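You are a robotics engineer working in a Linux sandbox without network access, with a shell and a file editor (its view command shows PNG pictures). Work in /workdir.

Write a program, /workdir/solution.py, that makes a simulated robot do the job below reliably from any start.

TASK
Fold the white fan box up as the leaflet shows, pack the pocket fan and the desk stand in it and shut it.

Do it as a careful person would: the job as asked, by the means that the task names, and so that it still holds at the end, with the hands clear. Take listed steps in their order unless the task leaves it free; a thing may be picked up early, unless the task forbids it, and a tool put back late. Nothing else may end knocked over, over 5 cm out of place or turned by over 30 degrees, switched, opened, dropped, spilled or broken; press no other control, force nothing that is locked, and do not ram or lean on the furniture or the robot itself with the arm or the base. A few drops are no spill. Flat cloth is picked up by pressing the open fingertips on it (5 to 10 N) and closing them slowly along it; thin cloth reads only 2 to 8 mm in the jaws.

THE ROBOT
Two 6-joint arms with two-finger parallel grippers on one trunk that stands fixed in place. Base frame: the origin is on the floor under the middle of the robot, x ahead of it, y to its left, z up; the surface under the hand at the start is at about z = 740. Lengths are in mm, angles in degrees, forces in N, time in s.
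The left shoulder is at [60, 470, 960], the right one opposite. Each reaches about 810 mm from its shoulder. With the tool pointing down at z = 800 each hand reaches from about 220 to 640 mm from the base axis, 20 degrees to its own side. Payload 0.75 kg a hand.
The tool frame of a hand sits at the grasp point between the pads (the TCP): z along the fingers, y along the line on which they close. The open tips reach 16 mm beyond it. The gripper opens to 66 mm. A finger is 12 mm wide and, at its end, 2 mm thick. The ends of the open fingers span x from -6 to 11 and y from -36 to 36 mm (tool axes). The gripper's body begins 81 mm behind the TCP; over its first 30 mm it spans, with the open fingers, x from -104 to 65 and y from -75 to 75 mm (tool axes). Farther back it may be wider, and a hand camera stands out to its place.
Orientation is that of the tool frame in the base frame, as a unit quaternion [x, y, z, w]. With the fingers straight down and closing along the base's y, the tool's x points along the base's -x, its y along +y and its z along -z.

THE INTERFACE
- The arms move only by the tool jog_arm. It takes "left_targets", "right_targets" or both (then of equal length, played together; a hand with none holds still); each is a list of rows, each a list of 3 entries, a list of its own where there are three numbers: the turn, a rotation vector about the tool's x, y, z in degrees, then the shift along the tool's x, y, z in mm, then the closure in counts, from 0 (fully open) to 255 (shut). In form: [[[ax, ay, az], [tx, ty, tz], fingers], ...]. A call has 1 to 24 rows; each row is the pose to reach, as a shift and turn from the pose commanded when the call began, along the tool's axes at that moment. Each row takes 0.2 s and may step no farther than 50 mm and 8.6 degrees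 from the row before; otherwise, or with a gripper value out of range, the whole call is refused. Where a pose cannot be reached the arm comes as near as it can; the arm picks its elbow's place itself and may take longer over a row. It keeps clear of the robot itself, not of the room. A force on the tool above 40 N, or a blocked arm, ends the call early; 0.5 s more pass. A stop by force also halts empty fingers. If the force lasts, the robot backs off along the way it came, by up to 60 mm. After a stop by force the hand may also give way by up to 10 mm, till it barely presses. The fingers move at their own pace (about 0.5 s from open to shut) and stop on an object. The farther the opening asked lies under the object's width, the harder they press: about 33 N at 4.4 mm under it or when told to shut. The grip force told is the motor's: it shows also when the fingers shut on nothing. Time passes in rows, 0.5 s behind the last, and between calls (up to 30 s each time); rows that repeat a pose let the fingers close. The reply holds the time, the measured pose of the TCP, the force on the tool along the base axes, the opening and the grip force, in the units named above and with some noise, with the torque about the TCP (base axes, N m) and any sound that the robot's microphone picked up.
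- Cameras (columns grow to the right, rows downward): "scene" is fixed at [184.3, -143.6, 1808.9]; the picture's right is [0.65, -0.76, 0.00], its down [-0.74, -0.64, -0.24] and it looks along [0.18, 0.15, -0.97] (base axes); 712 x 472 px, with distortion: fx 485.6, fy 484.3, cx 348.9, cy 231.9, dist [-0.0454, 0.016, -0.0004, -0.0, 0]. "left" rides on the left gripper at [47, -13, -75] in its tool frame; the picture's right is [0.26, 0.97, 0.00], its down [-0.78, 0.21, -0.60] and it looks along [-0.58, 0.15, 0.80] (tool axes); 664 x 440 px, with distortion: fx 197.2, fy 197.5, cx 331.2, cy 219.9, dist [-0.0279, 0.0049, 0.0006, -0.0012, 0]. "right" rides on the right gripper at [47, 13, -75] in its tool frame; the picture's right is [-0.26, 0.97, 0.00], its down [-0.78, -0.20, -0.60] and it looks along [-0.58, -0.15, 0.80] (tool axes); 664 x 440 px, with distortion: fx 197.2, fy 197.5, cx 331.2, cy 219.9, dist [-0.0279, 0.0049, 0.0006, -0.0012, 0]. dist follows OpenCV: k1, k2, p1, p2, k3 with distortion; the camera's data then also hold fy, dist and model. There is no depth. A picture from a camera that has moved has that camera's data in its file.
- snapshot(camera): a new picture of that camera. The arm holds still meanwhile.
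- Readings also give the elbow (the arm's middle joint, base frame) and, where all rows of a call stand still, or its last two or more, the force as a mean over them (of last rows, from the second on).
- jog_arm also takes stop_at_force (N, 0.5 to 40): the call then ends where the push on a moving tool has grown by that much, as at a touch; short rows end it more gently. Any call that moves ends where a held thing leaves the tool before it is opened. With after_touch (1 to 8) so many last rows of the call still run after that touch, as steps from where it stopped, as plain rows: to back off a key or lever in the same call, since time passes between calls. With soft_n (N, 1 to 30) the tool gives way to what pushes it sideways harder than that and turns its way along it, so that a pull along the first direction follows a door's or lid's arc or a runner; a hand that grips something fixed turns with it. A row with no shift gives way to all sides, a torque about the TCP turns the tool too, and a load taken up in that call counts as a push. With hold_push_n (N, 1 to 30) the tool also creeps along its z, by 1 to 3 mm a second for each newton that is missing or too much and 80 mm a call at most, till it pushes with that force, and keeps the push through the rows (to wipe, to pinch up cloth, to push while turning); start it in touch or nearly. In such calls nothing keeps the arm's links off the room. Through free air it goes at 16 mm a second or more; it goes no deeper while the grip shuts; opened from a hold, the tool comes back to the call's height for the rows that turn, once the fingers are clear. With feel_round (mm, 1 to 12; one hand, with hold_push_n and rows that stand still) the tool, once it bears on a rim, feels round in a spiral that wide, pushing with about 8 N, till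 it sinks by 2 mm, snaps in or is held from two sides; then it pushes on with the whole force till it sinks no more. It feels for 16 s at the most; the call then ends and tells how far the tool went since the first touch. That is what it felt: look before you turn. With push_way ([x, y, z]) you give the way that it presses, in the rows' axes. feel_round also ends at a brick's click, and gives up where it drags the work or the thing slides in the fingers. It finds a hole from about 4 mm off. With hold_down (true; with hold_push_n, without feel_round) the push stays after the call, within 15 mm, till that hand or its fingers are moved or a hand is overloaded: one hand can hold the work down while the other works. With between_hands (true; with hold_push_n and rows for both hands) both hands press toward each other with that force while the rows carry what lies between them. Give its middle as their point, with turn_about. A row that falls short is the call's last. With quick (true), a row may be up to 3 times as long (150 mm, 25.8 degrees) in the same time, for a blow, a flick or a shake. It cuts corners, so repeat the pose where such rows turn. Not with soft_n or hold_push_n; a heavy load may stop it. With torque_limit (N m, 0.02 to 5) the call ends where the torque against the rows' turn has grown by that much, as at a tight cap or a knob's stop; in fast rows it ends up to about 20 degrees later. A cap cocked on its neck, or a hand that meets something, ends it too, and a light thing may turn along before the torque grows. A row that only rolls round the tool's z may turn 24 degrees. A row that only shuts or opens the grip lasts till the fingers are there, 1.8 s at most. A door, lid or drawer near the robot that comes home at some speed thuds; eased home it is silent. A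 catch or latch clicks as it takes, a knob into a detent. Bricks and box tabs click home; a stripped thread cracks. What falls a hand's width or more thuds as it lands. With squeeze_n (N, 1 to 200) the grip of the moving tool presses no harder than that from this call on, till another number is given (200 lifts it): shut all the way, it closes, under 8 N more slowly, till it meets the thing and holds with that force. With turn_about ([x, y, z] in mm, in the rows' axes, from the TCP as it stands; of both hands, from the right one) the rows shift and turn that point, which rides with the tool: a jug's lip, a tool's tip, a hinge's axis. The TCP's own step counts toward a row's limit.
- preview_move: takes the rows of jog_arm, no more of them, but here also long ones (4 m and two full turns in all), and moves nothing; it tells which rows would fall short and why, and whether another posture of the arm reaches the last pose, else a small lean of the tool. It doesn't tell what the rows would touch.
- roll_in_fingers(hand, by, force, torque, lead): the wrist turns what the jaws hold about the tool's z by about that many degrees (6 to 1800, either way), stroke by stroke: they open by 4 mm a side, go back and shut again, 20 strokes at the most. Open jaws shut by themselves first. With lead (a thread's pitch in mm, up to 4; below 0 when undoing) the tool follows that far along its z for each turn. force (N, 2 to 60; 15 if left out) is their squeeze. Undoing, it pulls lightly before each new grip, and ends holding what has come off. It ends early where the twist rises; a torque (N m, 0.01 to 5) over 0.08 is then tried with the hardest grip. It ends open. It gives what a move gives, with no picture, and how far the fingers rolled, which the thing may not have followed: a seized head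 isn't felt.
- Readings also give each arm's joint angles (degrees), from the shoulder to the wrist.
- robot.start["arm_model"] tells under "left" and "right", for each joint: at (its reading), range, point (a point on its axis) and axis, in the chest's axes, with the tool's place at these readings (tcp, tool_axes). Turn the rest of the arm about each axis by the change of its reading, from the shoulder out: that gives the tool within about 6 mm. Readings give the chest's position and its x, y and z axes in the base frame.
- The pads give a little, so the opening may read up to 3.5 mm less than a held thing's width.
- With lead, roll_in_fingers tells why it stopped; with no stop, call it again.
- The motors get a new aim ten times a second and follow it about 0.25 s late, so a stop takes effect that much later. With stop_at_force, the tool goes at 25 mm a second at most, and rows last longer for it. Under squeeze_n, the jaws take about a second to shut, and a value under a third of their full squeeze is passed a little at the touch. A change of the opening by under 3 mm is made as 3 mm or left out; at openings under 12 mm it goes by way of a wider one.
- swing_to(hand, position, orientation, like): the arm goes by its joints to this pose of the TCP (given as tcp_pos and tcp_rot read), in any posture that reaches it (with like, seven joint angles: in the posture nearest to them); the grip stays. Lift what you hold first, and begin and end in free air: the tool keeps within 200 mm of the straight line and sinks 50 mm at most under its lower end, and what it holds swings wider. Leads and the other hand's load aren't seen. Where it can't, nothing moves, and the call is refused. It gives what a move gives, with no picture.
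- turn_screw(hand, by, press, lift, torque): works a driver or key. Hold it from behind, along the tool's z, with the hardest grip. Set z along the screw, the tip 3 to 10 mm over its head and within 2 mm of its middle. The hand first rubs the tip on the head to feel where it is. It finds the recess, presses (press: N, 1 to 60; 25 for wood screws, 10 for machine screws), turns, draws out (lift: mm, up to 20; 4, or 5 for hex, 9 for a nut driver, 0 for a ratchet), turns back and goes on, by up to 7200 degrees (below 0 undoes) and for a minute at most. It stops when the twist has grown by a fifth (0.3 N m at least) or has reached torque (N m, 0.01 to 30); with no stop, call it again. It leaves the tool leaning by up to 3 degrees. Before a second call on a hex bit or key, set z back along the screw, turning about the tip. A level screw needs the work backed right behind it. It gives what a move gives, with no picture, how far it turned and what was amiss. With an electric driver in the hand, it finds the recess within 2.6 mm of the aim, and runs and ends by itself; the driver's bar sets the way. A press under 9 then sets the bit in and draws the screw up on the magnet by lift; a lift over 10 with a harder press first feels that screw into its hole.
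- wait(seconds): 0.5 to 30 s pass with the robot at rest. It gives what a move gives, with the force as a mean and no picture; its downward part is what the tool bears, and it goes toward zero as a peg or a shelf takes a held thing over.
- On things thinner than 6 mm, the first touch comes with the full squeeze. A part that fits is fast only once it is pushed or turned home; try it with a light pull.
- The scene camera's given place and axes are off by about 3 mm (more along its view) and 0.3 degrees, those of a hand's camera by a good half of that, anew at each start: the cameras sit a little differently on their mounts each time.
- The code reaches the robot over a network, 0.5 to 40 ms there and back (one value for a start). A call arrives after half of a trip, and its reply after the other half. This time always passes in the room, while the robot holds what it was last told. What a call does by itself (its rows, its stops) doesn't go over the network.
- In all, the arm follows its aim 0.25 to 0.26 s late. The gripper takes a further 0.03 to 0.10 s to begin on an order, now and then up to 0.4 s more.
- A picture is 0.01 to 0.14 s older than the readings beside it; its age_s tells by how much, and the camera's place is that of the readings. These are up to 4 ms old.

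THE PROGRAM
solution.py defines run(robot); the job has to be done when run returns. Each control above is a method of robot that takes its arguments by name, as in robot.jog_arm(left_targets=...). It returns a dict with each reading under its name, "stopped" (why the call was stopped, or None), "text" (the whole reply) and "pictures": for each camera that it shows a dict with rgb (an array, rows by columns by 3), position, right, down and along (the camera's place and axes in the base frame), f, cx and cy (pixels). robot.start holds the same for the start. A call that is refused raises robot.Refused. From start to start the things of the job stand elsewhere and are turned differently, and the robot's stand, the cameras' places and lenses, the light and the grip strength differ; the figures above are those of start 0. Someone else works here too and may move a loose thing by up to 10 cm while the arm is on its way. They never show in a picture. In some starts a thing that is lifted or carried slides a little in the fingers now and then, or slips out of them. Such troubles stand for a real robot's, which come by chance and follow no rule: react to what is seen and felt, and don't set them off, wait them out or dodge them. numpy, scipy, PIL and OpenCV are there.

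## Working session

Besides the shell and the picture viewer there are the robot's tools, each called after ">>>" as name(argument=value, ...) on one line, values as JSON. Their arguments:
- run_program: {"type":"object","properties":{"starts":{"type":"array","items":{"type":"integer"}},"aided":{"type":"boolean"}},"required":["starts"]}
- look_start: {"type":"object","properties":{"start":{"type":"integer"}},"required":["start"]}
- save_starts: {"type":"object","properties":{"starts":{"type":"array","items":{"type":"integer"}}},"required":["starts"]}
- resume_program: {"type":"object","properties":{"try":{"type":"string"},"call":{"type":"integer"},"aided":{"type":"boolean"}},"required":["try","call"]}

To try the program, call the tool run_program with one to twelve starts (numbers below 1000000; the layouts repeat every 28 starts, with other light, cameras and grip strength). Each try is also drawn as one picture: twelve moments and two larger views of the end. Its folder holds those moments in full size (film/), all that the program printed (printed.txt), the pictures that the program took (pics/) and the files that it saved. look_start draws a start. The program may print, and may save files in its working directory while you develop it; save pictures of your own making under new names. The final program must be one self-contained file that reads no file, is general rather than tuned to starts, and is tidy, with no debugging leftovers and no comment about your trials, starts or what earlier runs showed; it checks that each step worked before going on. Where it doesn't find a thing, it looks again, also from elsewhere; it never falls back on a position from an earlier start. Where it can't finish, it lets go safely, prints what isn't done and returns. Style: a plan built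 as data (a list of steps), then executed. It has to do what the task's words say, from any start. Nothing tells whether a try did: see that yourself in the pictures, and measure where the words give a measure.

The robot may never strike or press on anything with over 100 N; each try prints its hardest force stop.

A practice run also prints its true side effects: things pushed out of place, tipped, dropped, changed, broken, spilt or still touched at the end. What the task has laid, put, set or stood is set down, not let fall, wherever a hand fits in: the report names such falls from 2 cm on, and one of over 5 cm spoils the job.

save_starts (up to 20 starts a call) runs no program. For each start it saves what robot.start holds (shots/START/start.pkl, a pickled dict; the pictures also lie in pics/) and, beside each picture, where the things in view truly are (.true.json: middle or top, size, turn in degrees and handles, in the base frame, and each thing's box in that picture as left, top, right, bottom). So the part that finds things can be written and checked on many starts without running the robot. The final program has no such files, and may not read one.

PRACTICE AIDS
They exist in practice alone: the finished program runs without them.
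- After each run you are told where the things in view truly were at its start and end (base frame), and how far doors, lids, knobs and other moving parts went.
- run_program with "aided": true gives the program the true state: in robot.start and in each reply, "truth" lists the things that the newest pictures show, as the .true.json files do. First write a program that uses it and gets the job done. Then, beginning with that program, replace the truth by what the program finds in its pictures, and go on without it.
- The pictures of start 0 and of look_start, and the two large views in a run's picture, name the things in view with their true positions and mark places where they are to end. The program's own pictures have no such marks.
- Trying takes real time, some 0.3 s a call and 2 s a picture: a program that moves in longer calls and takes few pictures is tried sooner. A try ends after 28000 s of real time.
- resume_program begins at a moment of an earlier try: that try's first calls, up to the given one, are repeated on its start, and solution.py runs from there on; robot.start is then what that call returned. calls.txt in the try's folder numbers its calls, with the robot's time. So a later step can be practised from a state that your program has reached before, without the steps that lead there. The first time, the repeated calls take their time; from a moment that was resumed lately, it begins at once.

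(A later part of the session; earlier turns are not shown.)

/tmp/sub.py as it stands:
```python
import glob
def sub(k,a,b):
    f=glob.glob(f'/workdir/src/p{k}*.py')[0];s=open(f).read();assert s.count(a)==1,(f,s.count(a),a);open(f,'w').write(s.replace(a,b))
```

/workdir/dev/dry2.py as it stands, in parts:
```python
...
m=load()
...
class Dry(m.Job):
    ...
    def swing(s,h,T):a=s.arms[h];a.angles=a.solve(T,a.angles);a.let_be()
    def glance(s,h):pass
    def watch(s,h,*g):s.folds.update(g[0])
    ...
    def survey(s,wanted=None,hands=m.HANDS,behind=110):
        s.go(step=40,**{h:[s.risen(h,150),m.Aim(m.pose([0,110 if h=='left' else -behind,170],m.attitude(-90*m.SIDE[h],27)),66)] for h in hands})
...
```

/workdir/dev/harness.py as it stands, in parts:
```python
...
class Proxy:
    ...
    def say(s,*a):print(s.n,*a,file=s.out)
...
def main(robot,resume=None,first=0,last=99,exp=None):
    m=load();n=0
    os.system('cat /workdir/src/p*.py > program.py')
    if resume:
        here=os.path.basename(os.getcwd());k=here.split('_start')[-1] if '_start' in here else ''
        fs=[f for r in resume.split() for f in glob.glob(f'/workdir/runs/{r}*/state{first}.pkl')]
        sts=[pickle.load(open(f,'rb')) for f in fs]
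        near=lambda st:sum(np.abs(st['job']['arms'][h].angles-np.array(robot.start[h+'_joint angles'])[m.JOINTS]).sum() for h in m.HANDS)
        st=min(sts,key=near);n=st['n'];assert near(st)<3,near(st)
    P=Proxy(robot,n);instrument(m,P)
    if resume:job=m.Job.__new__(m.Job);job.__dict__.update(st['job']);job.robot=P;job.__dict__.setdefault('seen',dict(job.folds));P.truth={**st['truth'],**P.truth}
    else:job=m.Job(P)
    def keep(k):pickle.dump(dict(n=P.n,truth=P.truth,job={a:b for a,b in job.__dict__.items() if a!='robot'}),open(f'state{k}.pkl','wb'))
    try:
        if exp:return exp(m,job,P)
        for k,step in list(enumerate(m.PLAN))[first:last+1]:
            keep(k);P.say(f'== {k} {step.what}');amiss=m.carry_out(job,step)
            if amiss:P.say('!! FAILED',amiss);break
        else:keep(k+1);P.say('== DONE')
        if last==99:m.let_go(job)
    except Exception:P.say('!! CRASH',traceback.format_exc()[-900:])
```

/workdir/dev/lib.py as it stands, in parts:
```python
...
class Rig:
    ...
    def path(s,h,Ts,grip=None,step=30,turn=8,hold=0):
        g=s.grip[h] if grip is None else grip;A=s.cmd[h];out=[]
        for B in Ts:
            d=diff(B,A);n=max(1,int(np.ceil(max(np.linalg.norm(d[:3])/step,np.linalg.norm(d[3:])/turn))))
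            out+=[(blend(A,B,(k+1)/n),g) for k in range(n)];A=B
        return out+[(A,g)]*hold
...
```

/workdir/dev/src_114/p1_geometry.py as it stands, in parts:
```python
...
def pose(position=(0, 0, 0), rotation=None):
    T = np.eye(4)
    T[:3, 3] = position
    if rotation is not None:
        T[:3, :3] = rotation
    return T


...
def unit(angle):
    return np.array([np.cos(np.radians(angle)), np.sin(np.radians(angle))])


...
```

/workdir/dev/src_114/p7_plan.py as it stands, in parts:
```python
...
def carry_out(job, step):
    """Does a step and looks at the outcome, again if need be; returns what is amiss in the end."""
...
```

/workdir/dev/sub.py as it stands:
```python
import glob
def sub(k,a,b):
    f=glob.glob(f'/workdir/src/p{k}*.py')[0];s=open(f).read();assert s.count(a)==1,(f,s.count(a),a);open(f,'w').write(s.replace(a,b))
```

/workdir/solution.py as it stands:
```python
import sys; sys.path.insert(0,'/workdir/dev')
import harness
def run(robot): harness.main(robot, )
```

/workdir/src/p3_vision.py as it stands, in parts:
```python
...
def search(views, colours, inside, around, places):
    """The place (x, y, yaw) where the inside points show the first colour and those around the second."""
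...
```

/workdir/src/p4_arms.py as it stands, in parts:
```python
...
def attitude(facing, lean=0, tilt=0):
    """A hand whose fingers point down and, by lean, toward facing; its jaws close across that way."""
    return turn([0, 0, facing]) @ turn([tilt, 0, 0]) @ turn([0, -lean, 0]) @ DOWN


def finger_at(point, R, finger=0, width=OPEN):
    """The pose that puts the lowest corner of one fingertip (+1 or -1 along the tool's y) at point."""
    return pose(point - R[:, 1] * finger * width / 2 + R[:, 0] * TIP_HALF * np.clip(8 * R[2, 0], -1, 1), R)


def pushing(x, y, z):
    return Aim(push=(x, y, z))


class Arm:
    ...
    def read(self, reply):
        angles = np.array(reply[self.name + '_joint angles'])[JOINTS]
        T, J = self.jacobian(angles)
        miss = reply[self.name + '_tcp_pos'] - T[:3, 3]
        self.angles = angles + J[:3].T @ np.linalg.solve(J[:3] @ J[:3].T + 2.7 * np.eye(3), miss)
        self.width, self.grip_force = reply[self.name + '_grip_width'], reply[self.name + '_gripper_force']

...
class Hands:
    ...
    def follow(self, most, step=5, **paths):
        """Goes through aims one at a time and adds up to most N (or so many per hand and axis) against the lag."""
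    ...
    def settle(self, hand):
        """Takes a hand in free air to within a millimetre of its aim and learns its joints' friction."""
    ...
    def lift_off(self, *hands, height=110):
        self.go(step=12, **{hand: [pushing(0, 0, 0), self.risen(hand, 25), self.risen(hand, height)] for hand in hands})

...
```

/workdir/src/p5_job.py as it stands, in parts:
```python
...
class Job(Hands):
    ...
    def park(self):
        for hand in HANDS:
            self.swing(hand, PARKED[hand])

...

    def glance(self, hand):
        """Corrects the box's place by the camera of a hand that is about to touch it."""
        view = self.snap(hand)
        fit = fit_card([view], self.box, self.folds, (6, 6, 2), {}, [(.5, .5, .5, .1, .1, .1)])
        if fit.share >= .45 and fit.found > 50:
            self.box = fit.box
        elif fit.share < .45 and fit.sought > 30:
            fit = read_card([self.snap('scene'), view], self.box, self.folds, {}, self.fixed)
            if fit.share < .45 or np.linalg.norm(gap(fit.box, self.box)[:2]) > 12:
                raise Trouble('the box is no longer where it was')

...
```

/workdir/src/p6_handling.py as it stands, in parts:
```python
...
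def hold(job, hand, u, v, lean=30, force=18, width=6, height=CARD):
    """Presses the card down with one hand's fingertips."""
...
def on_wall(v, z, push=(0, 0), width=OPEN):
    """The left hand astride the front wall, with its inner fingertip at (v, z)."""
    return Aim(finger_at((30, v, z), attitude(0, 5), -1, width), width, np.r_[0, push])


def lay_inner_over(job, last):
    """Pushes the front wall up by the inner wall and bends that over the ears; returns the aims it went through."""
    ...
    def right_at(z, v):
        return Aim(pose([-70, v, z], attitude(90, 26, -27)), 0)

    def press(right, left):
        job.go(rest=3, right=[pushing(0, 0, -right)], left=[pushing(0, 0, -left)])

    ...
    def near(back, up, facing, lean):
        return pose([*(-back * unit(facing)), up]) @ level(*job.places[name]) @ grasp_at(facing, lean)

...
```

```bash
cd /workdir; W=210 dev/w 117_start138 384 412
```

```text
## runs/117_start138
384 roll_front:360 l:33.1,56.5,31.6 e-0.3,3.0,-2.1 w45 p0,3,-5 F-5,4,6 r:-29.8,-6.5,5.3 e0.2,1.6,-0.5 w6 p-0,-2,-19 F-2,-2,22 |407,25,-8 inner=127
385 roll_front:360 l:32.2,55.3,27.0 e-1.2,-1.4,-0.8 w39 p0,4,-5 F-1,-3,8 r:-29.8,-6.5,5.4 e0.2,1.6,-0.5 w6 p-0,-4,-19 F0,-0,22 |407,25,-8 inner=130 rim=12 front=90
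386 roll_front:360 l:32.2,57.7,21.9 e-1.3,-1.5,-2.1 w35 p0,9,-7 F6,-9,10 r:-29.8,-6.5,5.3 e0.2,1.6,-0.5 w6 p-0,-7,-19 F-0,4,22 |407,25,-8 rim=22 Ns=87
387 roll_front:360 l:32.0,63.1,16.8 e-1.4,1.9,-4.3 w31 p1,13,-7 F5,-12,8 r:-29.9,-6.5,5.3 e0.1,1.5,-0.6 w6 p-0,-11,-19 F1,7,23 |407,25,-8 inner=127 rim=37
388 roll_front:360 l:31.8,65.5,13.8 e-1.6,2.0,-4.8 w26 p1,17,-5 F9,-14,6 r:-29.9,-6.5,5.3 e0.1,1.6,-0.6 w6 p-0,-14,-18 F4,11,24 |407,25,-8 inner=125 rim=46
389 roll_front:360 l:31.3,68.2,12.7 e-2.1,2.6,-4.4 w22 p2,19,-2 F7,-16,-4 r:-30.1,-6.4,5.5 e-0.1,1.6,-0.4 w6 p-0,-16,-18 F1,10,23 |407,25,-8 inner=123 rim=55
390 roll_front:365 l:29.8,64.6,12.9 e-3.6,-1.0,-4.2 w8 p2,19,-2 F7,-17,-1 |406,27,-7 inner=121 rim=58
391 roll_front:367 l:29.6,64.6,12.9 e-0.2,0.1,-0.0 w9 p0,0,0 F4,-4,-1 r:-30.9,-6.3,5.3 e-0.9,1.8,-0.6 w6 p0,0,-10 F-2,-3,14 |406,27,-7
392 press_tabs_home:386 r:-31.1,-7.5,77.8 e-1.1,0.6,-2.2 w6 p0,0,0 F0,2,-5 |406,29,-8
393 press_tabs_home:387 r:-71.4,-9.6,91.8 e-1.4,0.4,-3.2 w66 p0,0,0 F-0,-1,0 |406,29,-8
394 glance right 407.6,31.6,-8.4 d 0.0,6.3,-0.1 n56 s0.54 err 1.6,2.6,-0.4
395 press_tabs_home:389 r:-68.2,-7.6,81.5 e1.8,2.4,1.5 w36 p0,0,0 F-1,-4,3 |406,29,-8
396 press_tabs_home:391 r:-70.0,57.4,78.0 e0.0,0.4,2.0 w12 p0,0,0 F-2,-11,2 | 407,29,743,-8 tilt1
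397 press_tabs_home:392 r:-69.0,57.1,60.6 e1.1,0.1,1.6 w0 p0,0,0 F1,1,2 | 407,29,743,-8 tilt1
398 press_tabs_home:395 l:30.3,60.1,12.7 e0.6,1.8,-0.2 w9 p0,0,-8 F3,-3,1 r:-70.3,56.4,57.2 e-0.3,-0.6,-1.8 w0 p0,0,-10 F-1,-5,14 |406,29,-8 inner=120 rim=60
399 press_tabs_home:395 l:30.4,60.2,12.5 e0.7,1.9,-0.4 w9 p0,0,-16 F2,-1,6 r:-70.4,56.5,57.1 e-0.4,-0.5,-1.9 w0 p0,0,-18 F0,3,24 |406,29,-8
400 press_tabs_home:395 l:30.5,60.4,11.4 e0.9,2.1,-1.4 w9 p0,0,-21 F1,-0,11 r:-70.2,55.9,56.4 e-0.1,-1.1,-2.6 w0 p0,0,-24 F-0,-4,28 |406,29,-8 inner=110 rim=70 Ns=88
401 press_tabs_home:395 l:30.3,60.4,10.4 e0.6,2.1,-2.4 w9 p0,0,-25 F11,-8,13 r:-70.1,55.2,55.3 e-0.1,-1.8,-3.7 w0 p0,0,-27 F-0,1,29 |406,29,-8 inner=101 rim=79
402 press_tabs_home:395 l:30.3,60.4,10.1 e0.7,2.1,-2.7 w9 p0,0,-27 F8,-6,15 r:-70.2,55.1,55.0 e-0.1,-1.9,-4.0 w0 p0,0,-29 F-0,-1,33 |406,29,-8 inner=100 rim=81
403 press_tabs_home:403 l:30.1,60.3,10.2 e0.5,2.0,-2.6 w9 p0,0,0 F6,-5,-12 |406,30,-8
404 press_tabs_home:404 l:29.8,60.7,11.8 e0.1,2.4,-1.1 w30 p0,0,0 F6,-4,-4 |406,30,-8 inner=96 rim=84
405 press_tabs_home:405 l:56.0,59.2,70.8 e1.0,0.4,0.8 w0 p0,0,0 F-11,8,-0 |406,30,-8 inner=91 rim=89
406 press_tabs_home:406 l:55.1,58.4,56.8 e0.1,-0.4,0.9 w0 p0,0,0 F3,-1,3 |406,30,-8
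407 press_tabs_home:408 l:55.0,58.7,54.7 e0.0,-0.1,-1.2 w0 p0,0,-12 F6,-5,18 r:-70.0,54.6,53.9 e-0.0,-2.4,-5.1 w0 p0,0,-25 F1,4,27 |406,30,-8 inner=89 rim=91 Fs=89
408 press_tabs_home:408 l:55.2,58.8,54.4 e0.2,0.0,-1.5 w0 p0,0,-20 F5,-4,27 r:-70.0,54.6,53.7 e-0.0,-2.4,-5.3 w0 p0,0,-27 F2,0,31 |406,30,-8 inner=86 rim=94
409 press_tabs_home:408 l:55.1,58.8,54.4 e0.1,0.0,-1.5 w0 p0,0,-23 F-3,4,27 r:-70.1,54.7,53.7 e-0.1,-2.3,-5.4 w0 p0,0,-27 F1,1,30 |406,30,-8
410 press_tabs_home:409 l:55.2,58.6,110.6 e0.2,-0.2,0.6 w0 p0,0,0 F-0,-1,-5 r:-70.8,56.7,107.0 e-0.8,-0.3,-3.0 w0 p0,0,0 F1,2,-5 |406,30,-8
411 survey:83 l:-0.3,110.5,171.3 e-0.3,0.5,1.3 w66 p0,0,0 F7,-3,-2 r:-1.1,-109.3,168.5 e-1.1,0.7,-1.5 w66 p0,0,0 F5,8,-3 |406,30,-8
```

```bash
cd /workdir; W=230 dev/w 117_start134 441 517 | grep -v "let_go:50\|hold:11\|hold:9"
```

```text
## runs/117_start134
442 survey:83 l:-2.3,108.9,169.5 e-2.3,-1.1,-0.5 w66 p0,0,0 F-6,3,-0 r:-0.0,-109.4,167.4 e-0.0,0.6,-2.6 w66 p0,0,0 F-6,-7,-1 |400,41,-10
445 survey  397.8,42.9,-10.0 d -7.9,1.0,-3.0 n574 s0.89 err -2.2,1.9,-0.0 front*=52/52 rim*=33/43 inner*=83/73 Ffe=81/86 Nfe=81/86
447 glance right 397.2,43.2,-9.6 d -0.6,0.3,0.4 n165 s0.99 err -2.8,2.2,0.4
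449 hold:12 r:-30.4,-7.2,6.7 e-0.4,0.8,0.8 w7 p0,0,-18 F-1,-7,26 |401,42,-10
450 lay_inner_over:332 l:32.1,161.7,125.9 e-1.4,-1.3,0.6 w66 p0,0,0 F-7,3,-1 |401,42,-10
451 glance left 397.2,43.2,-9.6 d 0.0,0.0,-0.0 n6 s0.29 err -3.8,1.2,0.4
452 lay_inner_over:334 l:32.7,162.5,60.2 e-0.8,-0.5,0.2 w66 p0,0,0 F1,-1,4 |401,42,-10
453 lay_inner_over:335 l:32.1,93.1,59.0 e-1.3,1.6,-0.6 w66 p0,-0,-1 F-7,5,1 |401,42,-10
454 lay_inner_over:335 l:32.6,81.3,55.2 e-0.8,0.2,1.6 w66 p0,-1,-2 F-7,7,4 |401,42,-10 rim=45 front=65 Nfe=97 Ns=90 Ffe=95 Fs=90
455 lay_inner_over:335 l:35.9,74.5,53.8 e2.5,4.3,5.1 w65 p1,0,-3 F-9,7,12 |401,42,-10 front=67 Nfe=100 Ffe=98
456 lay_inner_over:335 l:35.9,64.9,51.2 e2.5,2.9,7.9 w65 p-0,-0,-6 F-10,10,16 |401,42,-10 rim=42 front=78 Nfe=110 Ns=92 Ffe=88 Fs=88
457 lay_inner_over:335 l:36.0,64.0,50.9 e2.6,3.7,8.9 w65 p-1,-1,-9 F-8,8,21 |401,42,-10
458 roll_front:360 l:36.0,51.8,49.9 e2.6,2.9,16.2 w40 p-0,3,-5 F-12,9,25 r:-29.9,-7.0,6.5 e0.1,1.1,0.6 w7 p0,-2,-19 F-2,-4,27 |401,42,-10 inner=88 rim=29 front=80
459 >> stopped in row 2 (left hand): the force on the tool passed its limit at 46 N (the readings are from after the stop); the commanded pose is now the measured one
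459 roll_front:360 l:37.4,52.4,49.3 e4.0,0.2,21.6 w40 p-1,4,-9 F0,-0,2 r:-30.3,-6.7,6.8 e-0.3,1.3,0.9 w7 p-0,-3,-19 F-2,-3,5 |401,42,-10 inner=82 rim=38 Nfe=90 Ns=88
459 !! trouble roll_front:360 stopped in row 2 (left hand): the force on the tool passed its limit at 46 N (the readings are from after the stop); the commanded pose is now the measured one
460 let_go:45 l:38.0,53.1,49.4 e0.6,0.8,0.1 w66 p0,0,0 F-0,1,-1 r:-30.3,-6.7,7.0 e0.0,0.0,0.2 w7 p0,0,0 F-1,-1,1 |401,42,-10 inner=73 rim=40 front=64 Nfe=87 Ffe=87
461 let_go:45 l:27.4,50.8,126.0 e-1.7,-2.1,-2.9 w66 p0,0,0 F2,-1,-5 r:-31.3,-56.2,66.7 e-1.1,-0.1,-3.1 w7 p0,0,0 F4,7,-5 |399,37,-10 front=52
462 let_go:45 l:26.1,50.8,167.8 e-3.0,-2.1,-2.2 w66 p0,0,0 F2,-1,-4 r:-30.7,-55.4,169.7 e-0.5,0.7,-0.3 w7 p0,0,0 F0,1,-5 |399,37,-10
465 survey:83 l:-1.9,109.5,169.5 e-1.8,-0.5,-0.5 w66 p0,0,0 F-6,2,0 r:-1.5,-109.5,168.5 e-1.5,0.5,-1.5 w66 p0,0,0 F-4,-7,-0 |399,37,-10
468 survey  396.2,39.2,-10.0 d -0.3,-4.2,-0.4 n580 s0.90 err -2.8,2.2,-0.0 front*=52/52 rim*=30/40 inner*=84/73 Ffe=82/87 Nfe=81/86 Nw=3/0
470 glance right 395.5,40.4,-9.8 d -0.9,1.1,0.2 n172 s0.96 err -3.5,3.4,0.2
472 hold:12 r:-32.4,-6.7,6.7 e-2.4,1.4,0.8 w6 p0,0,-18 F-4,-9,26 |399,38,-10
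473 lay_inner_over:332 l:32.5,162.8,125.4 e-1.0,-0.2,0.1 w66 p0,0,0 F-7,4,-1 |399,39,-10
474 glance left 395.5,40.4,-9.8 d 0.0,0.0,-0.0 n13 s0.59 err -3.5,1.4,0.2
475 lay_inner_over:334 l:33.8,163.3,62.5 e0.3,0.3,0.8 w66 p0,0,0 F1,-0,3 |400,39,-10
476 lay_inner_over:335 l:32.4,94.0,60.0 e-1.1,1.5,-1.4 w66 p0,-0,-1 F-7,6,1 |400,39,-10 front=54
477 lay_inner_over:335 l:32.9,83.3,57.0 e-0.6,1.8,1.5 w65 p0,-1,-2 F-6,6,4 |400,39,-10 rim=43 front=62 Nfe=95 Ffe=93
478 lay_inner_over:335 l:35.4,74.8,53.8 e1.9,4.2,5.0 w65 p0,-0,-3 F-8,8,10 |400,39,-10 inner=76 front=66 Nfe=98 Ns=91 Ffe=96 Fs=91
479 lay_inner_over:335 l:35.5,64.1,50.4 e2.1,1.8,6.9 w65 p-0,-1,-5 F-9,8,16 |400,39,-10 rim=40 front=79 Nfe=109 Ffe=89 Fs=88
480 lay_inner_over:335 l:35.8,62.8,50.0 e2.3,2.2,7.8 w65 p-1,-1,-8 F-7,7,19 |400,39,-10 front=80
481 roll_front:360 l:35.7,51.3,49.0 e2.2,2.3,15.3 w40 p-0,3,-5 F-12,9,25 r:-31.7,-6.1,6.4 e-1.7,1.9,0.6 w6 p0,-2,-19 F-2,-6,28 |400,39,-10 inner=90 rim=28
482 roll_front:360 l:36.1,50.1,48.7 e2.7,-2.1,21.0 w37 p-1,4,-9 F-6,2,37 r:-31.6,-6.2,6.4 e-1.6,1.8,0.6 w6 p1,-4,-19 F-2,-3,26 |400,39,-10 inner=101 rim=16 front=84
483 >> stopped in row 1 (left hand): the force on the tool passed its limit at 49 N (the readings are from after the stop); the commanded pose is now the measured one
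483 roll_front:360 l:36.6,49.6,48.5 e3.1,-5.1,24.5 w40 p-1,9,-12 F-2,2,4 r:-32.2,-6.1,6.7 e-2.2,2.0,0.8 w6 p1,-7,-19 F-1,-4,4 |400,39,-10 inner=90 rim=28 front=82 Nfe=107
483 !! trouble roll_front:360 stopped in row 1 (left hand): the force on the tool passed its limit at 49 N (the readings are from after the stop); the commanded pose is now the measured one
484 let_go:45 l:37.4,51.2,50.0 e0.9,1.6,1.5 w66 p0,0,0 F-4,3,-0 r:-31.9,-6.1,7.6 e0.3,-0.0,0.9 w6 p0,0,0 F0,-1,-0 |399,30,-11 inner=73 front=56 Nfe=86 Ns=87 Ffe=87
485 let_go:45 l:25.3,50.6,124.3 e-2.7,-0.2,-3.7 w66 p0,0,0 F1,-0,-6 r:-32.8,-55.4,66.9 e-1.3,0.0,-2.8 w6 p0,0,0 F4,6,-6 |398,29,-11 front=52
486 let_go:45 l:24.4,49.7,167.6 e-3.6,-1.1,-2.4 w66 p0,0,0 F2,-1,-5 r:-30.8,-55.4,169.0 e0.7,0.0,-1.0 w6 p0,0,0 F0,1,-5 |398,29,-11
489 survey:83 l:-3.3,109.5,169.5 e-3.3,-0.5,-0.5 w66 p0,0,0 F-6,3,-1 r:-1.4,-109.9,167.7 e-1.4,0.1,-2.3 w66 p0,0,0 F-5,-5,-0 |398,29,-11
492 survey  394.6,28.4,-10.8 d 1.2,-12.0,-1.0 n509 s0.80 err -3.4,-0.6,0.2 front*=55/52 rim*=30/27 inner*=68/73 Ffe=83/87 Nfe=81/86 Nw=3/0
494 glance right 394.6,28.4,-10.8 d 0.0,0.0,-0.0 n49 s0.73 err -3.4,-0.6,0.2
496 hold:12 r:-33.2,-7.2,6.6 e-3.2,0.8,0.7 w7 p0,0,-18 F-3,-6,24 |398,29,-11
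497 lay_inner_over:332 l:31.8,161.2,125.6 e-1.6,-1.8,0.3 w66 p0,0,0 F-8,5,-0 |398,29,-11
498 glance left 394.6,28.4,-10.8 d 0.0,0.0,-0.0 n24 s0.63 err -3.4,-0.6,0.2
499 lay_inner_over:334 l:32.4,161.7,73.5 e-1.0,-1.3,1.7 w66 p0,0,0 F1,0,3 |398,29,-11
500 lay_inner_over:335 l:31.8,95.1,70.6 e-1.6,1.3,-0.9 w66 p0,-1,-1 F-6,4,2 |398,29,-11
501 lay_inner_over:335 l:31.4,85.5,65.4 e-2.0,1.8,-1.2 w66 p0,-1,-2 F-8,7,1 |398,29,-11 inner=76 rim=34 front=57
502 lay_inner_over:335 l:32.9,71.0,57.0 e-0.5,1.4,-0.4 w66 p1,-1,-2 F-8,8,3 |398,29,-11 inner=80 rim=36 front=64 Nfe=92 Ffe=90
503 lay_inner_over:335 l:34.3,62.0,48.0 e0.9,0.4,3.0 w66 p1,-0,-3 F-9,6,7 |398,29,-11 inner=84 front=73 Nfe=98 Ns=92 Ffe=95 Fs=91
504 lay_inner_over:335 l:33.0,63.1,37.1 e-0.4,2.5,-5.1 w66 p1,1,-5 F-4,3,3 |398,29,-11 inner=74 rim=33 front=56 Nfe=88 Ns=88 Ffe=88 Fs=88
505 roll_front:360 l:35.4,66.6,33.2 e1.9,17.6,-0.5 w47 p-0,3,-5 F-17,15,17 r:-32.6,-7.3,6.4 e-2.6,0.7,0.5 w7 p0,-2,-19 F-4,-6,26 |398,29,-11 inner=86 rim=25 front=61
506 roll_front:360 l:37.2,69.9,30.8 e3.7,17.7,3.0 w47 p-1,0,-5 F-8,9,21 r:-31.7,-7.6,6.3 e-1.7,0.5,0.4 w7 p1,-3,-19 F-2,-3,28 |399,28,-12 rim=30 front=56 Nfe=86
507 roll_front:360 l:38.1,70.1,28.1 e4.6,15.4,4.1 w47 p-2,5,-9 F-6,5,26 r:-31.6,-7.6,6.2 e-1.6,0.4,0.4 w7 p1,-7,-19 F-2,-2,28 |399,28,-12
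508 roll_front:360 l:36.4,89.4,7.7 e3.0,32.7,-13.4 w40 p-3,9,-11 F-0,3,15 r:-31.7,-7.5,6.3 e-1.7,0.6,0.4 w7 p2,-10,-19 F-1,-1,31 |399,28,-12 inner=84 rim=40 front=33 Nfe=84 Ffe=84
509 roll_front:360 l:36.4,89.3,7.9 e3.0,30.4,-10.8 w40 p-4,13,-6 F3,-1,13 r:-31.6,-7.6,6.4 e-1.6,0.5,0.5 w7 p2,-13,-20 F-1,3,30 |399,28,-12 inner=82 rim=42
510 roll_front:360 l:36.2,89.2,8.3 e2.8,28.1,-8.7 w40 p-4,16,-2 F6,-5,3 r:-31.9,-7.6,6.4 e-1.9,0.4,0.6 w7 p3,-15,-20 F-2,6,30 |399,28,-12
511 roll_front:365 l:36.1,89.1,8.5 e2.7,28.0,-8.5 w39 p-4,16,-2 F5,-5,3 |399,28,-12
512 roll_front:367 l:36.1,89.1,8.8 e-0.1,0.0,0.3 w40 p0,0,0 F5,-4,-1 r:-32.0,-7.4,6.5 e-2.0,0.7,0.7 w7 p0,0,-10 F-1,-2,16 |399,28,-12
512 !! trouble roll_front:369 the inner wall is not pinched against the front wall
513 let_go:45 l:36.1,89.1,9.0 e-0.0,0.0,0.5 w66 p0,0,0 F7,-4,-2 r:-32.0,-6.8,7.0 e-2.0,1.3,1.2 w7 p0,0,0 F-1,-4,4 |400,28,-12 inner=73 rim=32 front=41
514 let_go:45 l:30.0,83.8,89.0 e-0.9,-0.5,0.8 w66 p0,0,0 F2,-1,-5 r:-30.8,-57.6,70.3 e-0.8,-0.3,1.4 w7 p0,0,0 F4,7,-5 |399,28,-12
515 let_go:45 l:29.0,82.4,169.2 e-1.9,-2.0,-0.8 w66 p0,0,0 F2,-2,-4 r:-30.7,-56.3,171.7 e-0.7,1.0,1.7 w7 p0,0,0 F-1,1,-6 |399,28,-12
517 !! FAILED the inner wall is not pinched against the front wall
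```

```bash
cd /workdir; cat > dev/tabs.py <<'E'
import sys,re,glob
for run in sys.argv[1:]:
  for f in sorted(glob.glob(f'runs/{run}*/out.txt')):
    o=[];on=False;pr=[]
    for l in open(f):
        if 'glance right' in l:g=l
        if 'press_tabs_home' not in l:continue
        r=re.search(r'r:(\S+),(\S+),(\S+) e\S+ w(\d+) p\S+,(\S+)',l);L=re.search(r'l:(\S+),(\S+),(\S+) e\S+ w(\d+) p\S+,(\S+)',l)
        if r and not L and float(r[3])<65 and float(r[2])>40:
            q=re.search(r'd \S+,(\S+),\S+ (n\d+ s\S+)',g);o.append(f'[{q[1]} {q[2]}] dn {r[2]},{r[3]}')
        if r and L and int(r[5])<-5 and float(L[3])<30:o.append((f'L{L[2]} ' if r[5]=='-10' else '')+f'{float(r[2]):.0f}/{float(r[3]):.0f}')
    if o:print(f[5:-8],*o[:14])
E
python3 dev/tabs.py 10 11
```

```text
101_start10 [9.0 n84 s0.83] dn 55.6,59.4 L59.1 56/58 56/58 56/58 56/57 56/57 56/56 55/56 L60.5 56/56 [9.0 n84 s0.83] dn 53.4,60.6 L60.4 53/55 53/54 30/8 28/4
101_start12 [10.0 n60 s0.53] dn 55.1,58.5 L58.4 56/58 56/58 55/57 55/56
101_start6 [6.8 n59 s0.57] dn 58.0,62.0 L59.9 58/58 58/57 57/57 56/55
101_start8 [4.3 n83 s0.76] dn 56.5,58.4 L61.6 56/56 56/55 55/55 54/54 54/53
101_start9 [10.4 n53 s0.54] dn 56.6,58.1 L60.4 57/57 57/57 56/56 56/55
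104_start11 [7.3 n51 s0.49] dn 59.0,59.5 L60.8 60/58 60/58 59/57 58/56
104_start13 [8.6 n69 s0.69] dn 57.7,61.1 L62.2 56/56 56/56 55/54 55/54 55/53
104_start15 [7.5 n92 s0.85] dn 58.9,60.5 L60.5 59/59 59/58 59/57 58/56
104_start17 [6.1 n59 s0.60] dn 57.5,59.8 L59.5 57/58 57/57 56/56 56/54
104_start18 [10.3 n68 s0.62] dn 57.7,62.5 L62.4 56/57 56/57 56/56 55/55
104_start19 [6.9 n65 s0.62] dn 56.8,59.8 L62.0 58/58 58/58 58/57 57/55
104_start20 [8.4 n82 s0.75] dn 57.1,60.5 L59.3 57/59 57/59 56/57
104_start23 [10.6 n57 s0.55] dn 58.0,61.7 L57.9 58/60 57/60 57/59 57/57
108_start12 [10.0 n64 s0.53] dn 56.3,60.4 L58.1 57/59 57/59 56/58 56/57
108_start23 [11.1 n59 s0.62] dn 56.9,59.8 L58.7 58/59 58/58 58/58 57/57
110_start24 [9.6 n63 s0.65] dn 58.8,60.9 L60.3 58/58 58/58 58/57 57/55
110_start25 [8.0 n82 s0.84] dn 57.3,61.5 L58.2 57/60 57/59 56/59 56/59 56/59 56/58 56/58 L58.4 57/58 [8.0 n82 s0.84] dn 54.0,59.1 L58.1 54/57 54/57 54/57 54/57
110_start26 [7.6 n60 s0.53] dn 57.0,58.9 L60.4 57/57 57/57 56/55
110_start27 [8.6 n92 s0.85] dn 57.2,60.1 L58.3 58/59 58/59 57/57
113_start26 [9.1 n59 s0.56] dn 56.6,59.5 L60.2 56/57 56/57 56/55
117_start122 [8.6 n69 s0.64] dn 56.3,60.2 L61.0 57/58 56/57 56/57 56/56
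117_start130 [5.1 n70 s0.65] dn 54.5,57.4 L61.5 55/55 55/55 55/54 54/53
117_start134 [6.9 n74 s0.79] dn 54.0,56.7 L61.0 55/55 54/54 30/5 30/5 30/5 30/5 30/5 L63.5 37/12 [6.9 n74 s0.79] dn 52.6,57.1 L62.3 43/34 35/17 28/5 28/5
117_start138 [6.3 n56 s0.54] dn 57.1,60.6 L60.1 56/57 56/57 56/56 55/55 55/55
117_start56 [4.8 n56 s0.55] dn 56.4,58.2 L62.6 57/56 57/55 56/54 56/53
117_start58 [8.5 n83 s0.82] dn 57.2,58.5 L62.5 58/58 58/58 57/56 57/56
```

```bash
cd /workdir; python3 - <<'E'
import sys;sys.path.insert(0,'dev')
from sub import sub
sub(6,'''def roll_front(job):
''','''def stand_front_up(job):
    """Pushes the front wall up from outside where the inner wall is bent too far to push it by, and lays a finger on that."""
    def behind(front, above=0):
        v, z = (64.1, HALF) + 45 * unit(front) + HALF * unit(front - 90)
        return Aim(finger_at((30, v, z + above), attitude(0, 5, -27), 1), OPEN, np.r_[0, 2 * unit(front + 90) * (not above)])

    hold(job, 'right', *BASE_HOLDER)
    first = job.folds['front'] - 25
    job.go(left=[behind(first, 80)])
    job.glance('left')
    job.go(step=12, left=[behind(first, 5)])
    job.follow(4, left=[behind(front) for front in np.linspace(first + 15, 88, 5)] + [on_wall(22, 42, (-1, -3), 45)])


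def roll_front(job):
''')
sub(6,'''        lay_inner_over(job, 123)
        job.folds['rim'] = 30
''','''        if job.folds['rim'] + job.folds['inner'] > 100:
            stand_front_up(job)
        else:
            lay_inner_over(job, 123)
        job.folds['rim'] = 30
''')
sub(6,'''    clicks = job.clicks
    job.lift_off('right', height=80)
    job.go(right=[right_at(95, -10)._replace(width=OPEN)])
    job.glance('right')
    job.go(right=[right_at(80, -10)])
    for v in (57, 54, 60):
        job.go(right=[right_at(76, v)])
        job.go(step=6, right=[right_at(66, v), right_at(59, v)])
        for forces in ((10, 8), (18, 16), (24, 21), (27, 25), (29, 27), (29, 27), (29, 27)):
            if job.clicks == clicks:
                press(*forces)
        if job.clicks > clicks:
            break
        press(10, 8)
        job.go(step=6, left=[pushing(0, 0, 0)], right=[pushing(0, 0, 0), right_at(76, v)])
    else:
''','''    def pinched_off():
        return (inv(job.box) @ job.arms['left'].tip())[1, 3] - 60.3

    clicks, aim = job.clicks, 57.3
    for _ in range(4):
        job.lift_off('right', height=80)
        job.go(right=[right_at(95, -10)._replace(width=OPEN)])
        job.box = job.box @ pose([0, pinched_off(), 0])
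        job.glance('right')
        v = aim + pinched_off() / 2
        job.go(right=[right_at(80, -10), right_at(80, v)])
        job.go(step=6, right=[right_at(67, v)])
        job.settle('right')
        job.go(step=6, right=[right_at(59, v)])
        for forces in ((10, 8), (18, 16), (24, 21), (27, 25), (29, 27), (29, 27), (29, 27)):
            press(*forces)
            slid_off = job.arms['right'].lag()[2] > 12
            if slid_off or job.clicks > clicks:
                break
        if job.clicks > clicks and not slid_off:
            break
        aim += 2.5 if slid_off else -2
        press(10, 8)
        job.go(step=6, left=[pushing(0, 0, 0)], right=[pushing(0, 0, 0), right_at(76, v - 8 * slid_off)])
    if job.clicks == clicks:
''')
E
sed -n '/^def press_tabs_home/,/^# ----/p' src/p6*.py
```

```text
def press_tabs_home(job):
    """With the left hand pinching the rolled wall, presses on its top, at last with both hands."""
    def right_at(z, v):
        return Aim(pose([-70, v, z], attitude(90, 26, -27)), 0)

    def press(right, left):
        job.go(rest=3, right=[pushing(0, 0, -right)], left=[pushing(0, 0, -left)])

    def pinched_off():
        return (inv(job.box) @ job.arms['left'].tip())[1, 3] - 60.3

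    clicks, aim = job.clicks, 57.3
    for _ in range(4):
        job.lift_off('right', height=80)
        job.go(right=[right_at(95, -10)._replace(width=OPEN)])
        job.box = job.box @ pose([0, pinched_off(), 0])
        job.glance('right')
        v = aim + pinched_off() / 2
        job.go(right=[right_at(80, -10), right_at(80, v)])
        job.go(step=6, right=[right_at(67, v)])
        job.settle('right')
        job.go(step=6, right=[right_at(59, v)])
        for forces in ((10, 8), (18, 16), (24, 21), (27, 25), (29, 27), (29, 27), (29, 27)):
            press(*forces)
            slid_off = job.arms['right'].lag()[2] > 12
            if slid_off or job.clicks > clicks:
                break
        if job.clicks > clicks and not slid_off:
            break
        aim += 2.5 if slid_off else -2
        press(10, 8)
        job.go(step=6, left=[pushing(0, 0, 0)], right=[pushing(0, 0, 0), right_at(76, v - 8 * slid_off)])
    if job.clicks == clicks:
        raise Trouble('the tabs did not click home')
    job.fix(front=90, rim=90, inner=90)
    job.go(left=[pushing(0, 0, 0)])
    job.grip('left', 30)
    job.go(step=12, left=[job.risen('left', 70), Aim(pose([55, RIM_V - 2, 70], attitude(0, 5)), 0)], rest=2)
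    job.go(step=5, left=[pose([55, RIM_V - 2, RIM_Z], attitude(0, 5))])
    for forces in ((25, 12), (27, 20), (27, 23)):
        press(*forces)
    job.lift_off(*HANDS)


# ---------------------------------------------------------------- packing
```

```bash
cd /workdir; python3 - <<'E'
import sys;sys.path.insert(0,'dev')
from sub import sub
sub(5,"    def glance(self, hand):","    def glance(self, hand, held=False):")
sub(5,"        elif fit.share < .45 and fit.sought > 30:","        elif fit.share < .45 and fit.sought > 30 and not held:")
sub(6,"""        job.glance('right')
        v = aim""","""        job.glance('right', held=True)
        v = aim""")
E
sed -i 's/def glance(s,h):pass/def glance(s,h,held=0):pass/' dev/dry2.py
cat > dev/exp16.py <<'E'
def retry13(m,job,P):
    job.folds.update(front=90,rim=33,inner=121)
    for a in job.arms.values():a.read(P.start);a.closure=0
    job.park();st=m.PLAN[13];job.survey(st.wanted);P.say('== 13 retry');P.say('RESULT',m.carry_out(job,st))
E
W=150 dev/w 117_start134 440 442 | cut -c1-60
printf "import sys; sys.path.insert(0,'/workdir/dev')\nimport harness,exp16\ndef run(robot): harness.main(robot,resume='117_start134',first=13,exp=exp16.retry13)\n" > solution.py
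python3 - <<'E'
s=open('/workdir/dev/harness.py').read()
s=s.replace("assert near(st)<3,near(st)","assert exp or near(st)<3,near(st)")
open('/workdir/dev/harness.py','w').write(s)
E
```

```text
## runs/117_start134
440 let_go:50 l:-139.6,344.6,225.8 e-158.0,288.7,55.8 w66 p0
441 let_go:50 r:-40.5,-448.4,226.2 e51.6,-484.7,56.2 w66 p0,
442 survey:83 l:-2.3,108.9,169.5 e-2.3,-1.1,-0.5 w66 p0,0,0 
```

>>> resume_program(try="117_start134", call=441, aided=true)

```text
start 134: the program ran to its end; ended at 712 s after 51 calls; force stops 0; side effects: none; picture: runs/118_start134/film.png
truly, at the start (base frame, mm): white fan box middle [445.0, 54.0, 741.0], turned 167.0 degrees; pocket fan middle [448.0, 418.0, 751.0], turned 18.0 degrees; white fan box inside top [445.0, 53.0, 743.0], turned 167.0 degrees; desk stand middle [614.0, -264.0, 748.0], turned 168.0 degrees; white fan box inner wall middle [479.0, 201.0, 741.0], turned to -0.0 degrees (shut 90.0, open 0.0); white fan box wall top middle [472.0, 172.0, 741.0], turned to -0.0 degrees (shut 90.0, open 0.0); white fan box front wall middle [466.0, 143.0, 741.0], turned to -0.0 degrees (shut 90.0, open 0.0); white fan box right front ear middle [316.0, 176.0, 741.0], turned to -0.0 degrees (shut 90.0, open 0.0); white fan box right lid wing middle [268.0, -89.0, 741.0], turned to 0.0 degrees (shut 90.0, open 0.0); white fan box right back ear middle [276.0, 0.0, 741.0], turned to 0.0 degrees (shut 90.0, open 0.0); white fan box lid middle [406.0, -118.0, 741.0], turned to -0.0 degrees (shut 90.0, open 0.0); white fan box right side middle [296.0, 88.0, 741.0], turned to 0.0 degrees (shut 90.0, open 0.0); white fan box back wall middle [425.0, -34.0, 741.0], turned to -0.0 degrees (shut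 90.0, open 0.0); white fan box left front ear middle [615.0, 108.0, 741.0], turned to -0.0 degrees (shut 90.0, open 0.0); white fan box lid flap middle [388.0, -197.0, 741.0], turned to -0.0 degrees (shut 90.0, open 0.0); white fan box left side middle [595.0, 20.0, 741.0], turned to 0.0 degrees (shut 90.0, open 0.0)
truly, at the end (base frame, mm): white fan box middle [401.0, 45.0, 742.0], turned 170.0 degrees; pocket fan middle [448.0, 418.0, 751.0], turned 18.0 degrees; white fan box inside top [401.0, 43.0, 743.0], turned 170.0 degrees; desk stand middle [477.0, -392.0, 748.0], turned 168.0 degrees; white fan box wall top middle [411.0, 105.0, 794.0], turned to 92.8 degrees (shut 90.0, open 0.0); white fan box front wall middle [412.0, 108.0, 768.0], turned to 89.5 degrees (shut 90.0, open 0.0); white fan box inner wall middle [411.0, 101.0, 768.0], turned to 86.5 degrees (shut 90.0, open 0.0); white fan box back wall middle [386.0, -45.0, 742.0], turned to 0.0 degrees (shut 90.0, open 0.0); white fan box left back ear middle [487.0, -31.0, 768.0], turned to 91.3 degrees (shut 90.0, open 0.0); white fan box lid middle [372.0, -129.0, 742.0], turned to -0.0 degrees (shut 90.0, open 0.0); white fan box right back ear middle [295.0, 1.0, 768.0], turned to 90.8 degrees (shut 90.0, open 0.0); white fan box lid flap middle [359.0, -209.0, 742.0], turned to 0.0 degrees (shut 90.0, open 0.0); white fan box left side middle [526.0, 24.0, 768.0], turned to 89.7 degrees (shut 90.0, open 0.0); white fan box right side middle [276.0, 66.0, 768.0], turned to 89.7 degrees (shut 90.0, open 0.0); white fan box left lid wing middle [511.0, -156.0, 742.0], turned to 0.0 degrees (shut 90.0, open 0.0); white fan box right lid wing middle [232.0, -109.0, 742.0], turned to 0.0 degrees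 (shut 90.0, open 0.0)
truly, parts that move: white fan box inner wall turns from 90 (shut) to 0 (open) degrees: -0 at the start, -0 to 127.8 on the way, 86.5 at the end; white fan box wall top turns from 90 (shut) to 0 (open) degrees: -0 at the start, -1.1 to 94.1 on the way, 92.8 at the end; white fan box front wall turns from 90 (shut) to 0 (open) degrees: -0 at the start, -0.1 to 90.6 on the way, 89.5 at the end; white fan box right front ear turns from 90 (shut) to 0 (open) degrees: -0 at the start, -26.1 to 151.1 on the way, 89.6 at the end; white fan box right lid wing turns from 90 (shut) to 0 (open) degrees: 0 at the start, 0 to 0 on the way, 0 at the end; white fan box right back ear turns from 90 (shut) to 0 (open) degrees: 0 at the start, -26 to 160.1 on the way, 90.8 at the end; white fan box lid turns from 90 (shut) to 0 (open) degrees: -0 at the start, -0 to 0.4 on the way, -0 at the end; white fan box right side turns from 90 (shut) to 0 (open) degrees: 0 at the start, -0.1 to 145.6 on the way, 89.7 at the end
```

```bash
cd /workdir; W=200 dev/w 118 377 440 | grep -v "hold:11\|hold:9"
```

```text
## runs/118_start134
378 park:36 l:-149.5,349.6,225.4 e-148.6,239.6,55.4 w66 p0,0,0 F5,-1,2 |400,41,-10 inner=73 rim=43 front=52 Nfe=86 Nbe=91 Ns=87 Ffe=86 Fs=87 Fbe=92
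379 park:36 r:-26.0,-440.3,225.9 e-25.4,-330.2,55.9 w66 p0,0,0 F6,3,1 |400,41,-10
380 survey:83 l:-3.0,107.6,169.4 e-3.0,-2.4,-0.6 w66 p0,0,0 F-6,3,-0 r:-0.4,-109.3,167.2 e-0.4,0.7,-2.8 w66 p0,0,0 F-6,-6,-1 |400,41,-10
383 survey  397.4,42.9,-9.9 d -6.9,10.0,-1.2 n589 s0.90 err -2.6,1.9,0.1 front*=52/52 rim*=33/43 inner*=83/73 Nfe=78/86
383 == 13 retry
385 glance right 397.1,43.1,-9.7 d -0.4,0.2,0.3 n165 s0.98 err -2.9,2.1,0.3
387 hold:12 r:-30.8,-7.1,6.7 e-0.8,1.0,0.8 w7 p0,0,-18 F-3,-9,26 |401,42,-10
388 stand_front_up:356 l:31.5,74.5,116.0 e-1.5,-1.0,-0.1 w66 p0,0,0 F-6,4,1 |401,42,-10
389 glance left 399.2,40.9,-9.9 d 2.4,-1.9,-0.2 n124 s0.97 err -1.8,-1.1,0.1
390 stand_front_up:358 l:29.6,74.4,39.8 e-3.5,-1.1,-1.2 w66 p0,0,0 F-6,3,3 |401,42,-10 front=50
391 stand_front_up:359 l:32.0,65.0,48.7 e-1.1,-4.0,2.9 w66 p0,-1,1 F0,-0,-7 |401,42,-10
392 stand_front_up:359 l:32.4,62.9,51.6 e-0.6,0.4,-0.5 w66 p0,-0,0 F1,-0,-6 |401,42,-10 front=54
393 stand_front_up:359 l:32.7,56.5,56.5 e-0.3,1.5,-0.4 w66 p1,-1,0 F0,0,-6 |401,42,-10 inner=72 front=63
394 stand_front_up:359 l:33.5,50.3,59.5 e0.4,3.6,-0.6 w66 p1,-1,-0 F-9,7,1 |401,42,-10 front=72 Nfe=88
395 stand_front_up:359 l:33.9,41.9,61.1 e0.8,4.1,-0.5 w66 p0,-2,-0 F-9,7,2 |401,42,-10 front=83 Ffe=89
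396 stand_front_up:359 l:34.0,46.4,40.8 e0.5,2.0,-1.5 w45 p0,-3,-3 F-6,7,2 |401,42,-10 inner=76 rim=45 front=86 Nfe=89
397 roll_front:377 l:32.6,53.5,28.0 e-0.8,4.5,-5.7 w36 p-0,3,-5 F0,-1,4 r:-33.1,-5.1,6.7 e-0.6,1.2,0.8 w7 p0,-2,-19 F-1,-4,29 |401,42,-10 inner=93 rim=51
398 roll_front:377 l:31.0,55.0,22.4 e-2.4,2.9,-5.3 w30 p0,3,-4 F3,-3,4 r:-33.0,-5.1,6.7 e-0.6,1.2,0.8 w7 p0,-4,-19 F0,-2,30 |401,42,-10 inner=98 rim=55 front=88
399 roll_front:377 l:30.4,62.4,15.8 e-3.1,7.7,-8.3 w24 p1,7,-5 F3,-5,2 r:-33.0,-5.1,6.7 e-0.6,1.2,0.8 w7 p0,-7,-19 F0,2,29 |401,42,-10 inner=108 rim=62
400 roll_front:377 l:30.7,64.8,13.9 e-2.7,8.1,-7.2 w21 p2,9,-5 F-1,-4,4 r:-33.0,-5.1,6.8 e-0.6,1.2,0.9 w7 p1,-10,-20 F-1,2,29 |401,42,-10 inner=113 rim=64 front=90
401 roll_front:377 l:31.2,65.8,12.7 e-2.3,6.8,-6.0 w17 p3,13,-4 F1,-8,5 r:-33.0,-5.1,6.8 e-0.6,1.2,0.9 w7 p1,-14,-20 F0,6,30 |401,42,-10 inner=115
402 roll_front:377 l:30.9,64.4,12.7 e-2.5,3.3,-4.3 w13 p3,16,-2 F5,-13,2 r:-33.0,-5.0,6.7 e-0.6,1.3,0.8 w7 p1,-16,-20 F-2,5,30 |401,42,-10
403 roll_front:382 l:30.5,63.6,12.5 e-3.0,2.4,-4.5 w8 p3,16,-2 F2,-12,0 |401,43,-10
404 roll_front:384 l:30.3,63.9,12.2 e-0.1,0.4,-0.3 w9 p0,0,0 F8,-5,1 r:-33.1,-4.4,6.6 e-0.6,1.9,0.7 w7 p0,0,-10 F-4,-6,18 |401,44,-10
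405 press_tabs_home:407 r:-33.0,-5.3,80.1 e-0.5,1.0,0.1 w7 p0,0,0 F-0,-0,-5 |401,44,-10
406 press_tabs_home:408 r:-71.0,-9.4,93.9 e-1.0,0.6,-1.1 w66 p0,0,0 F-1,-8,2 |401,44,-10
407 glance right 400.4,43.6,-9.5 d 0.7,-0.5,0.4 n80 s0.90 err -0.6,-0.4,0.5
408 press_tabs_home:412 r:-70.4,57.1,77.6 e-0.4,-0.4,-2.4 w38 p0,0,0 F-1,-10,2 |401,44,-10
409 press_tabs_home:413 r:-70.3,55.2,63.6 e-0.3,-2.3,-3.4 w16 p0,0,0 F1,0,4 |401,44,-10
410 press_tabs_home:414 r:-70.5,59.8,69.0 e-0.5,2.3,2.0 w0 p0,0,0 F1,4,-4 |401,44,-10
411 press_tabs_home:414 r:-70.6,59.8,69.3 e-0.6,2.3,2.3 w0 p0,0,0 F2,14,-5 |401,44,-10
412 press_tabs_home:414 r:-71.5,56.4,63.6 e-1.4,-1.1,-3.4 w0 p0,0,0 F1,5,-2 |401,44,-10
413 press_tabs_home:415 r:-71.4,56.9,57.7 e-1.4,-0.5,-1.3 w0 p0,0,0 F0,2,2 |401,44,-10
414 press_tabs_home:417 l:30.0,61.1,12.2 e-0.2,0.6,-0.3 w9 p0,0,-8 F5,-4,6 r:-70.7,56.5,57.2 e-0.7,-1.0,-1.8 w0 p0,0,-10 F-2,-5,15 |401,44,-10 rim=66 Fs=88
415 press_tabs_home:417 l:30.1,61.1,11.1 e-0.1,0.7,-1.4 w9 p0,0,-16 F7,-5,12 r:-70.9,56.1,56.1 e-0.9,-1.3,-2.9 w0 p0,0,-18 F1,2,22 |401,44,-10 inner=106 rim=75
416 press_tabs_home:417 l:29.5,61.2,9.5 e-0.6,0.7,-3.0 w9 p0,0,-21 F4,-3,15 r:-70.6,55.5,55.4 e-0.6,-2.0,-3.6 w0 p0,0,-24 F0,3,29 |401,44,-10 inner=100 rim=80 Ns=89
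417 press_tabs_home:429 l:29.2,61.3,9.6 e-1.0,0.9,-2.9 w9 p0,0,0 F-3,2,-6 |401,44,-10
418 press_tabs_home:430 l:29.9,62.6,10.0 e-0.2,2.2,-2.5 w30 p0,0,0 F4,-3,-3 |401,45,-10 inner=97
419 press_tabs_home:431 l:54.2,58.3,71.1 e-0.8,-0.5,1.1 w0 p0,0,0 F-9,6,1 |401,45,-10 inner=96 rim=84
420 press_tabs_home:432 l:54.4,58.3,57.4 e-0.6,-0.5,1.5 w0 p0,0,0 F1,-1,2 |401,45,-10
421 press_tabs_home:434 l:54.4,58.0,56.3 e-0.5,-0.8,0.4 w0 p0,0,-12 F3,-2,16 r:-70.6,55.1,54.5 e-0.6,-2.3,-4.5 w0 p0,0,-25 F1,-3,27 |401,45,-10 inner=90 rim=90
422 press_tabs_home:434 l:54.5,58.0,55.8 e-0.5,-0.8,-0.1 w0 p0,0,-20 F-1,-1,24 r:-70.6,55.0,54.0 e-0.6,-2.4,-5.0 w0 p0,0,-27 F1,-2,30 |401,45,-10 inner=87 rim=94
423 press_tabs_home:434 l:54.6,58.2,55.5 e-0.4,-0.6,-0.4 w0 p0,0,-23 F6,-4,31 r:-70.4,54.9,53.9 e-0.4,-2.6,-5.1 w0 p0,0,-27 F1,-2,30 |401,45,-10 Fs=90
424 press_tabs_home:435 l:54.7,58.1,109.2 e-0.3,-0.8,-0.8 w0 p0,0,0 F2,-1,-5 r:-68.8,56.1,109.2 e1.2,-1.4,-0.8 w0 p0,0,0 F-0,1,-5 |401,45,-10
425 survey:83 l:-0.5,109.6,172.4 e-0.5,-0.4,2.4 w66 p0,0,0 F8,-3,-2 r:2.0,-111.3,169.6 e1.9,-1.2,-0.4 w66 p0,0,0 F4,7,-2 |401,45,-10
428 survey  398.1,45.5,-9.1 d -2.6,1.4,0.4 n493 s0.75 err -2.9,0.5,0.9 front*=90/90 rim*=90/93 inner*=90/86 Ffe=87/90 Nfe=78/90 Nw=4/0
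428 RESULT None
```

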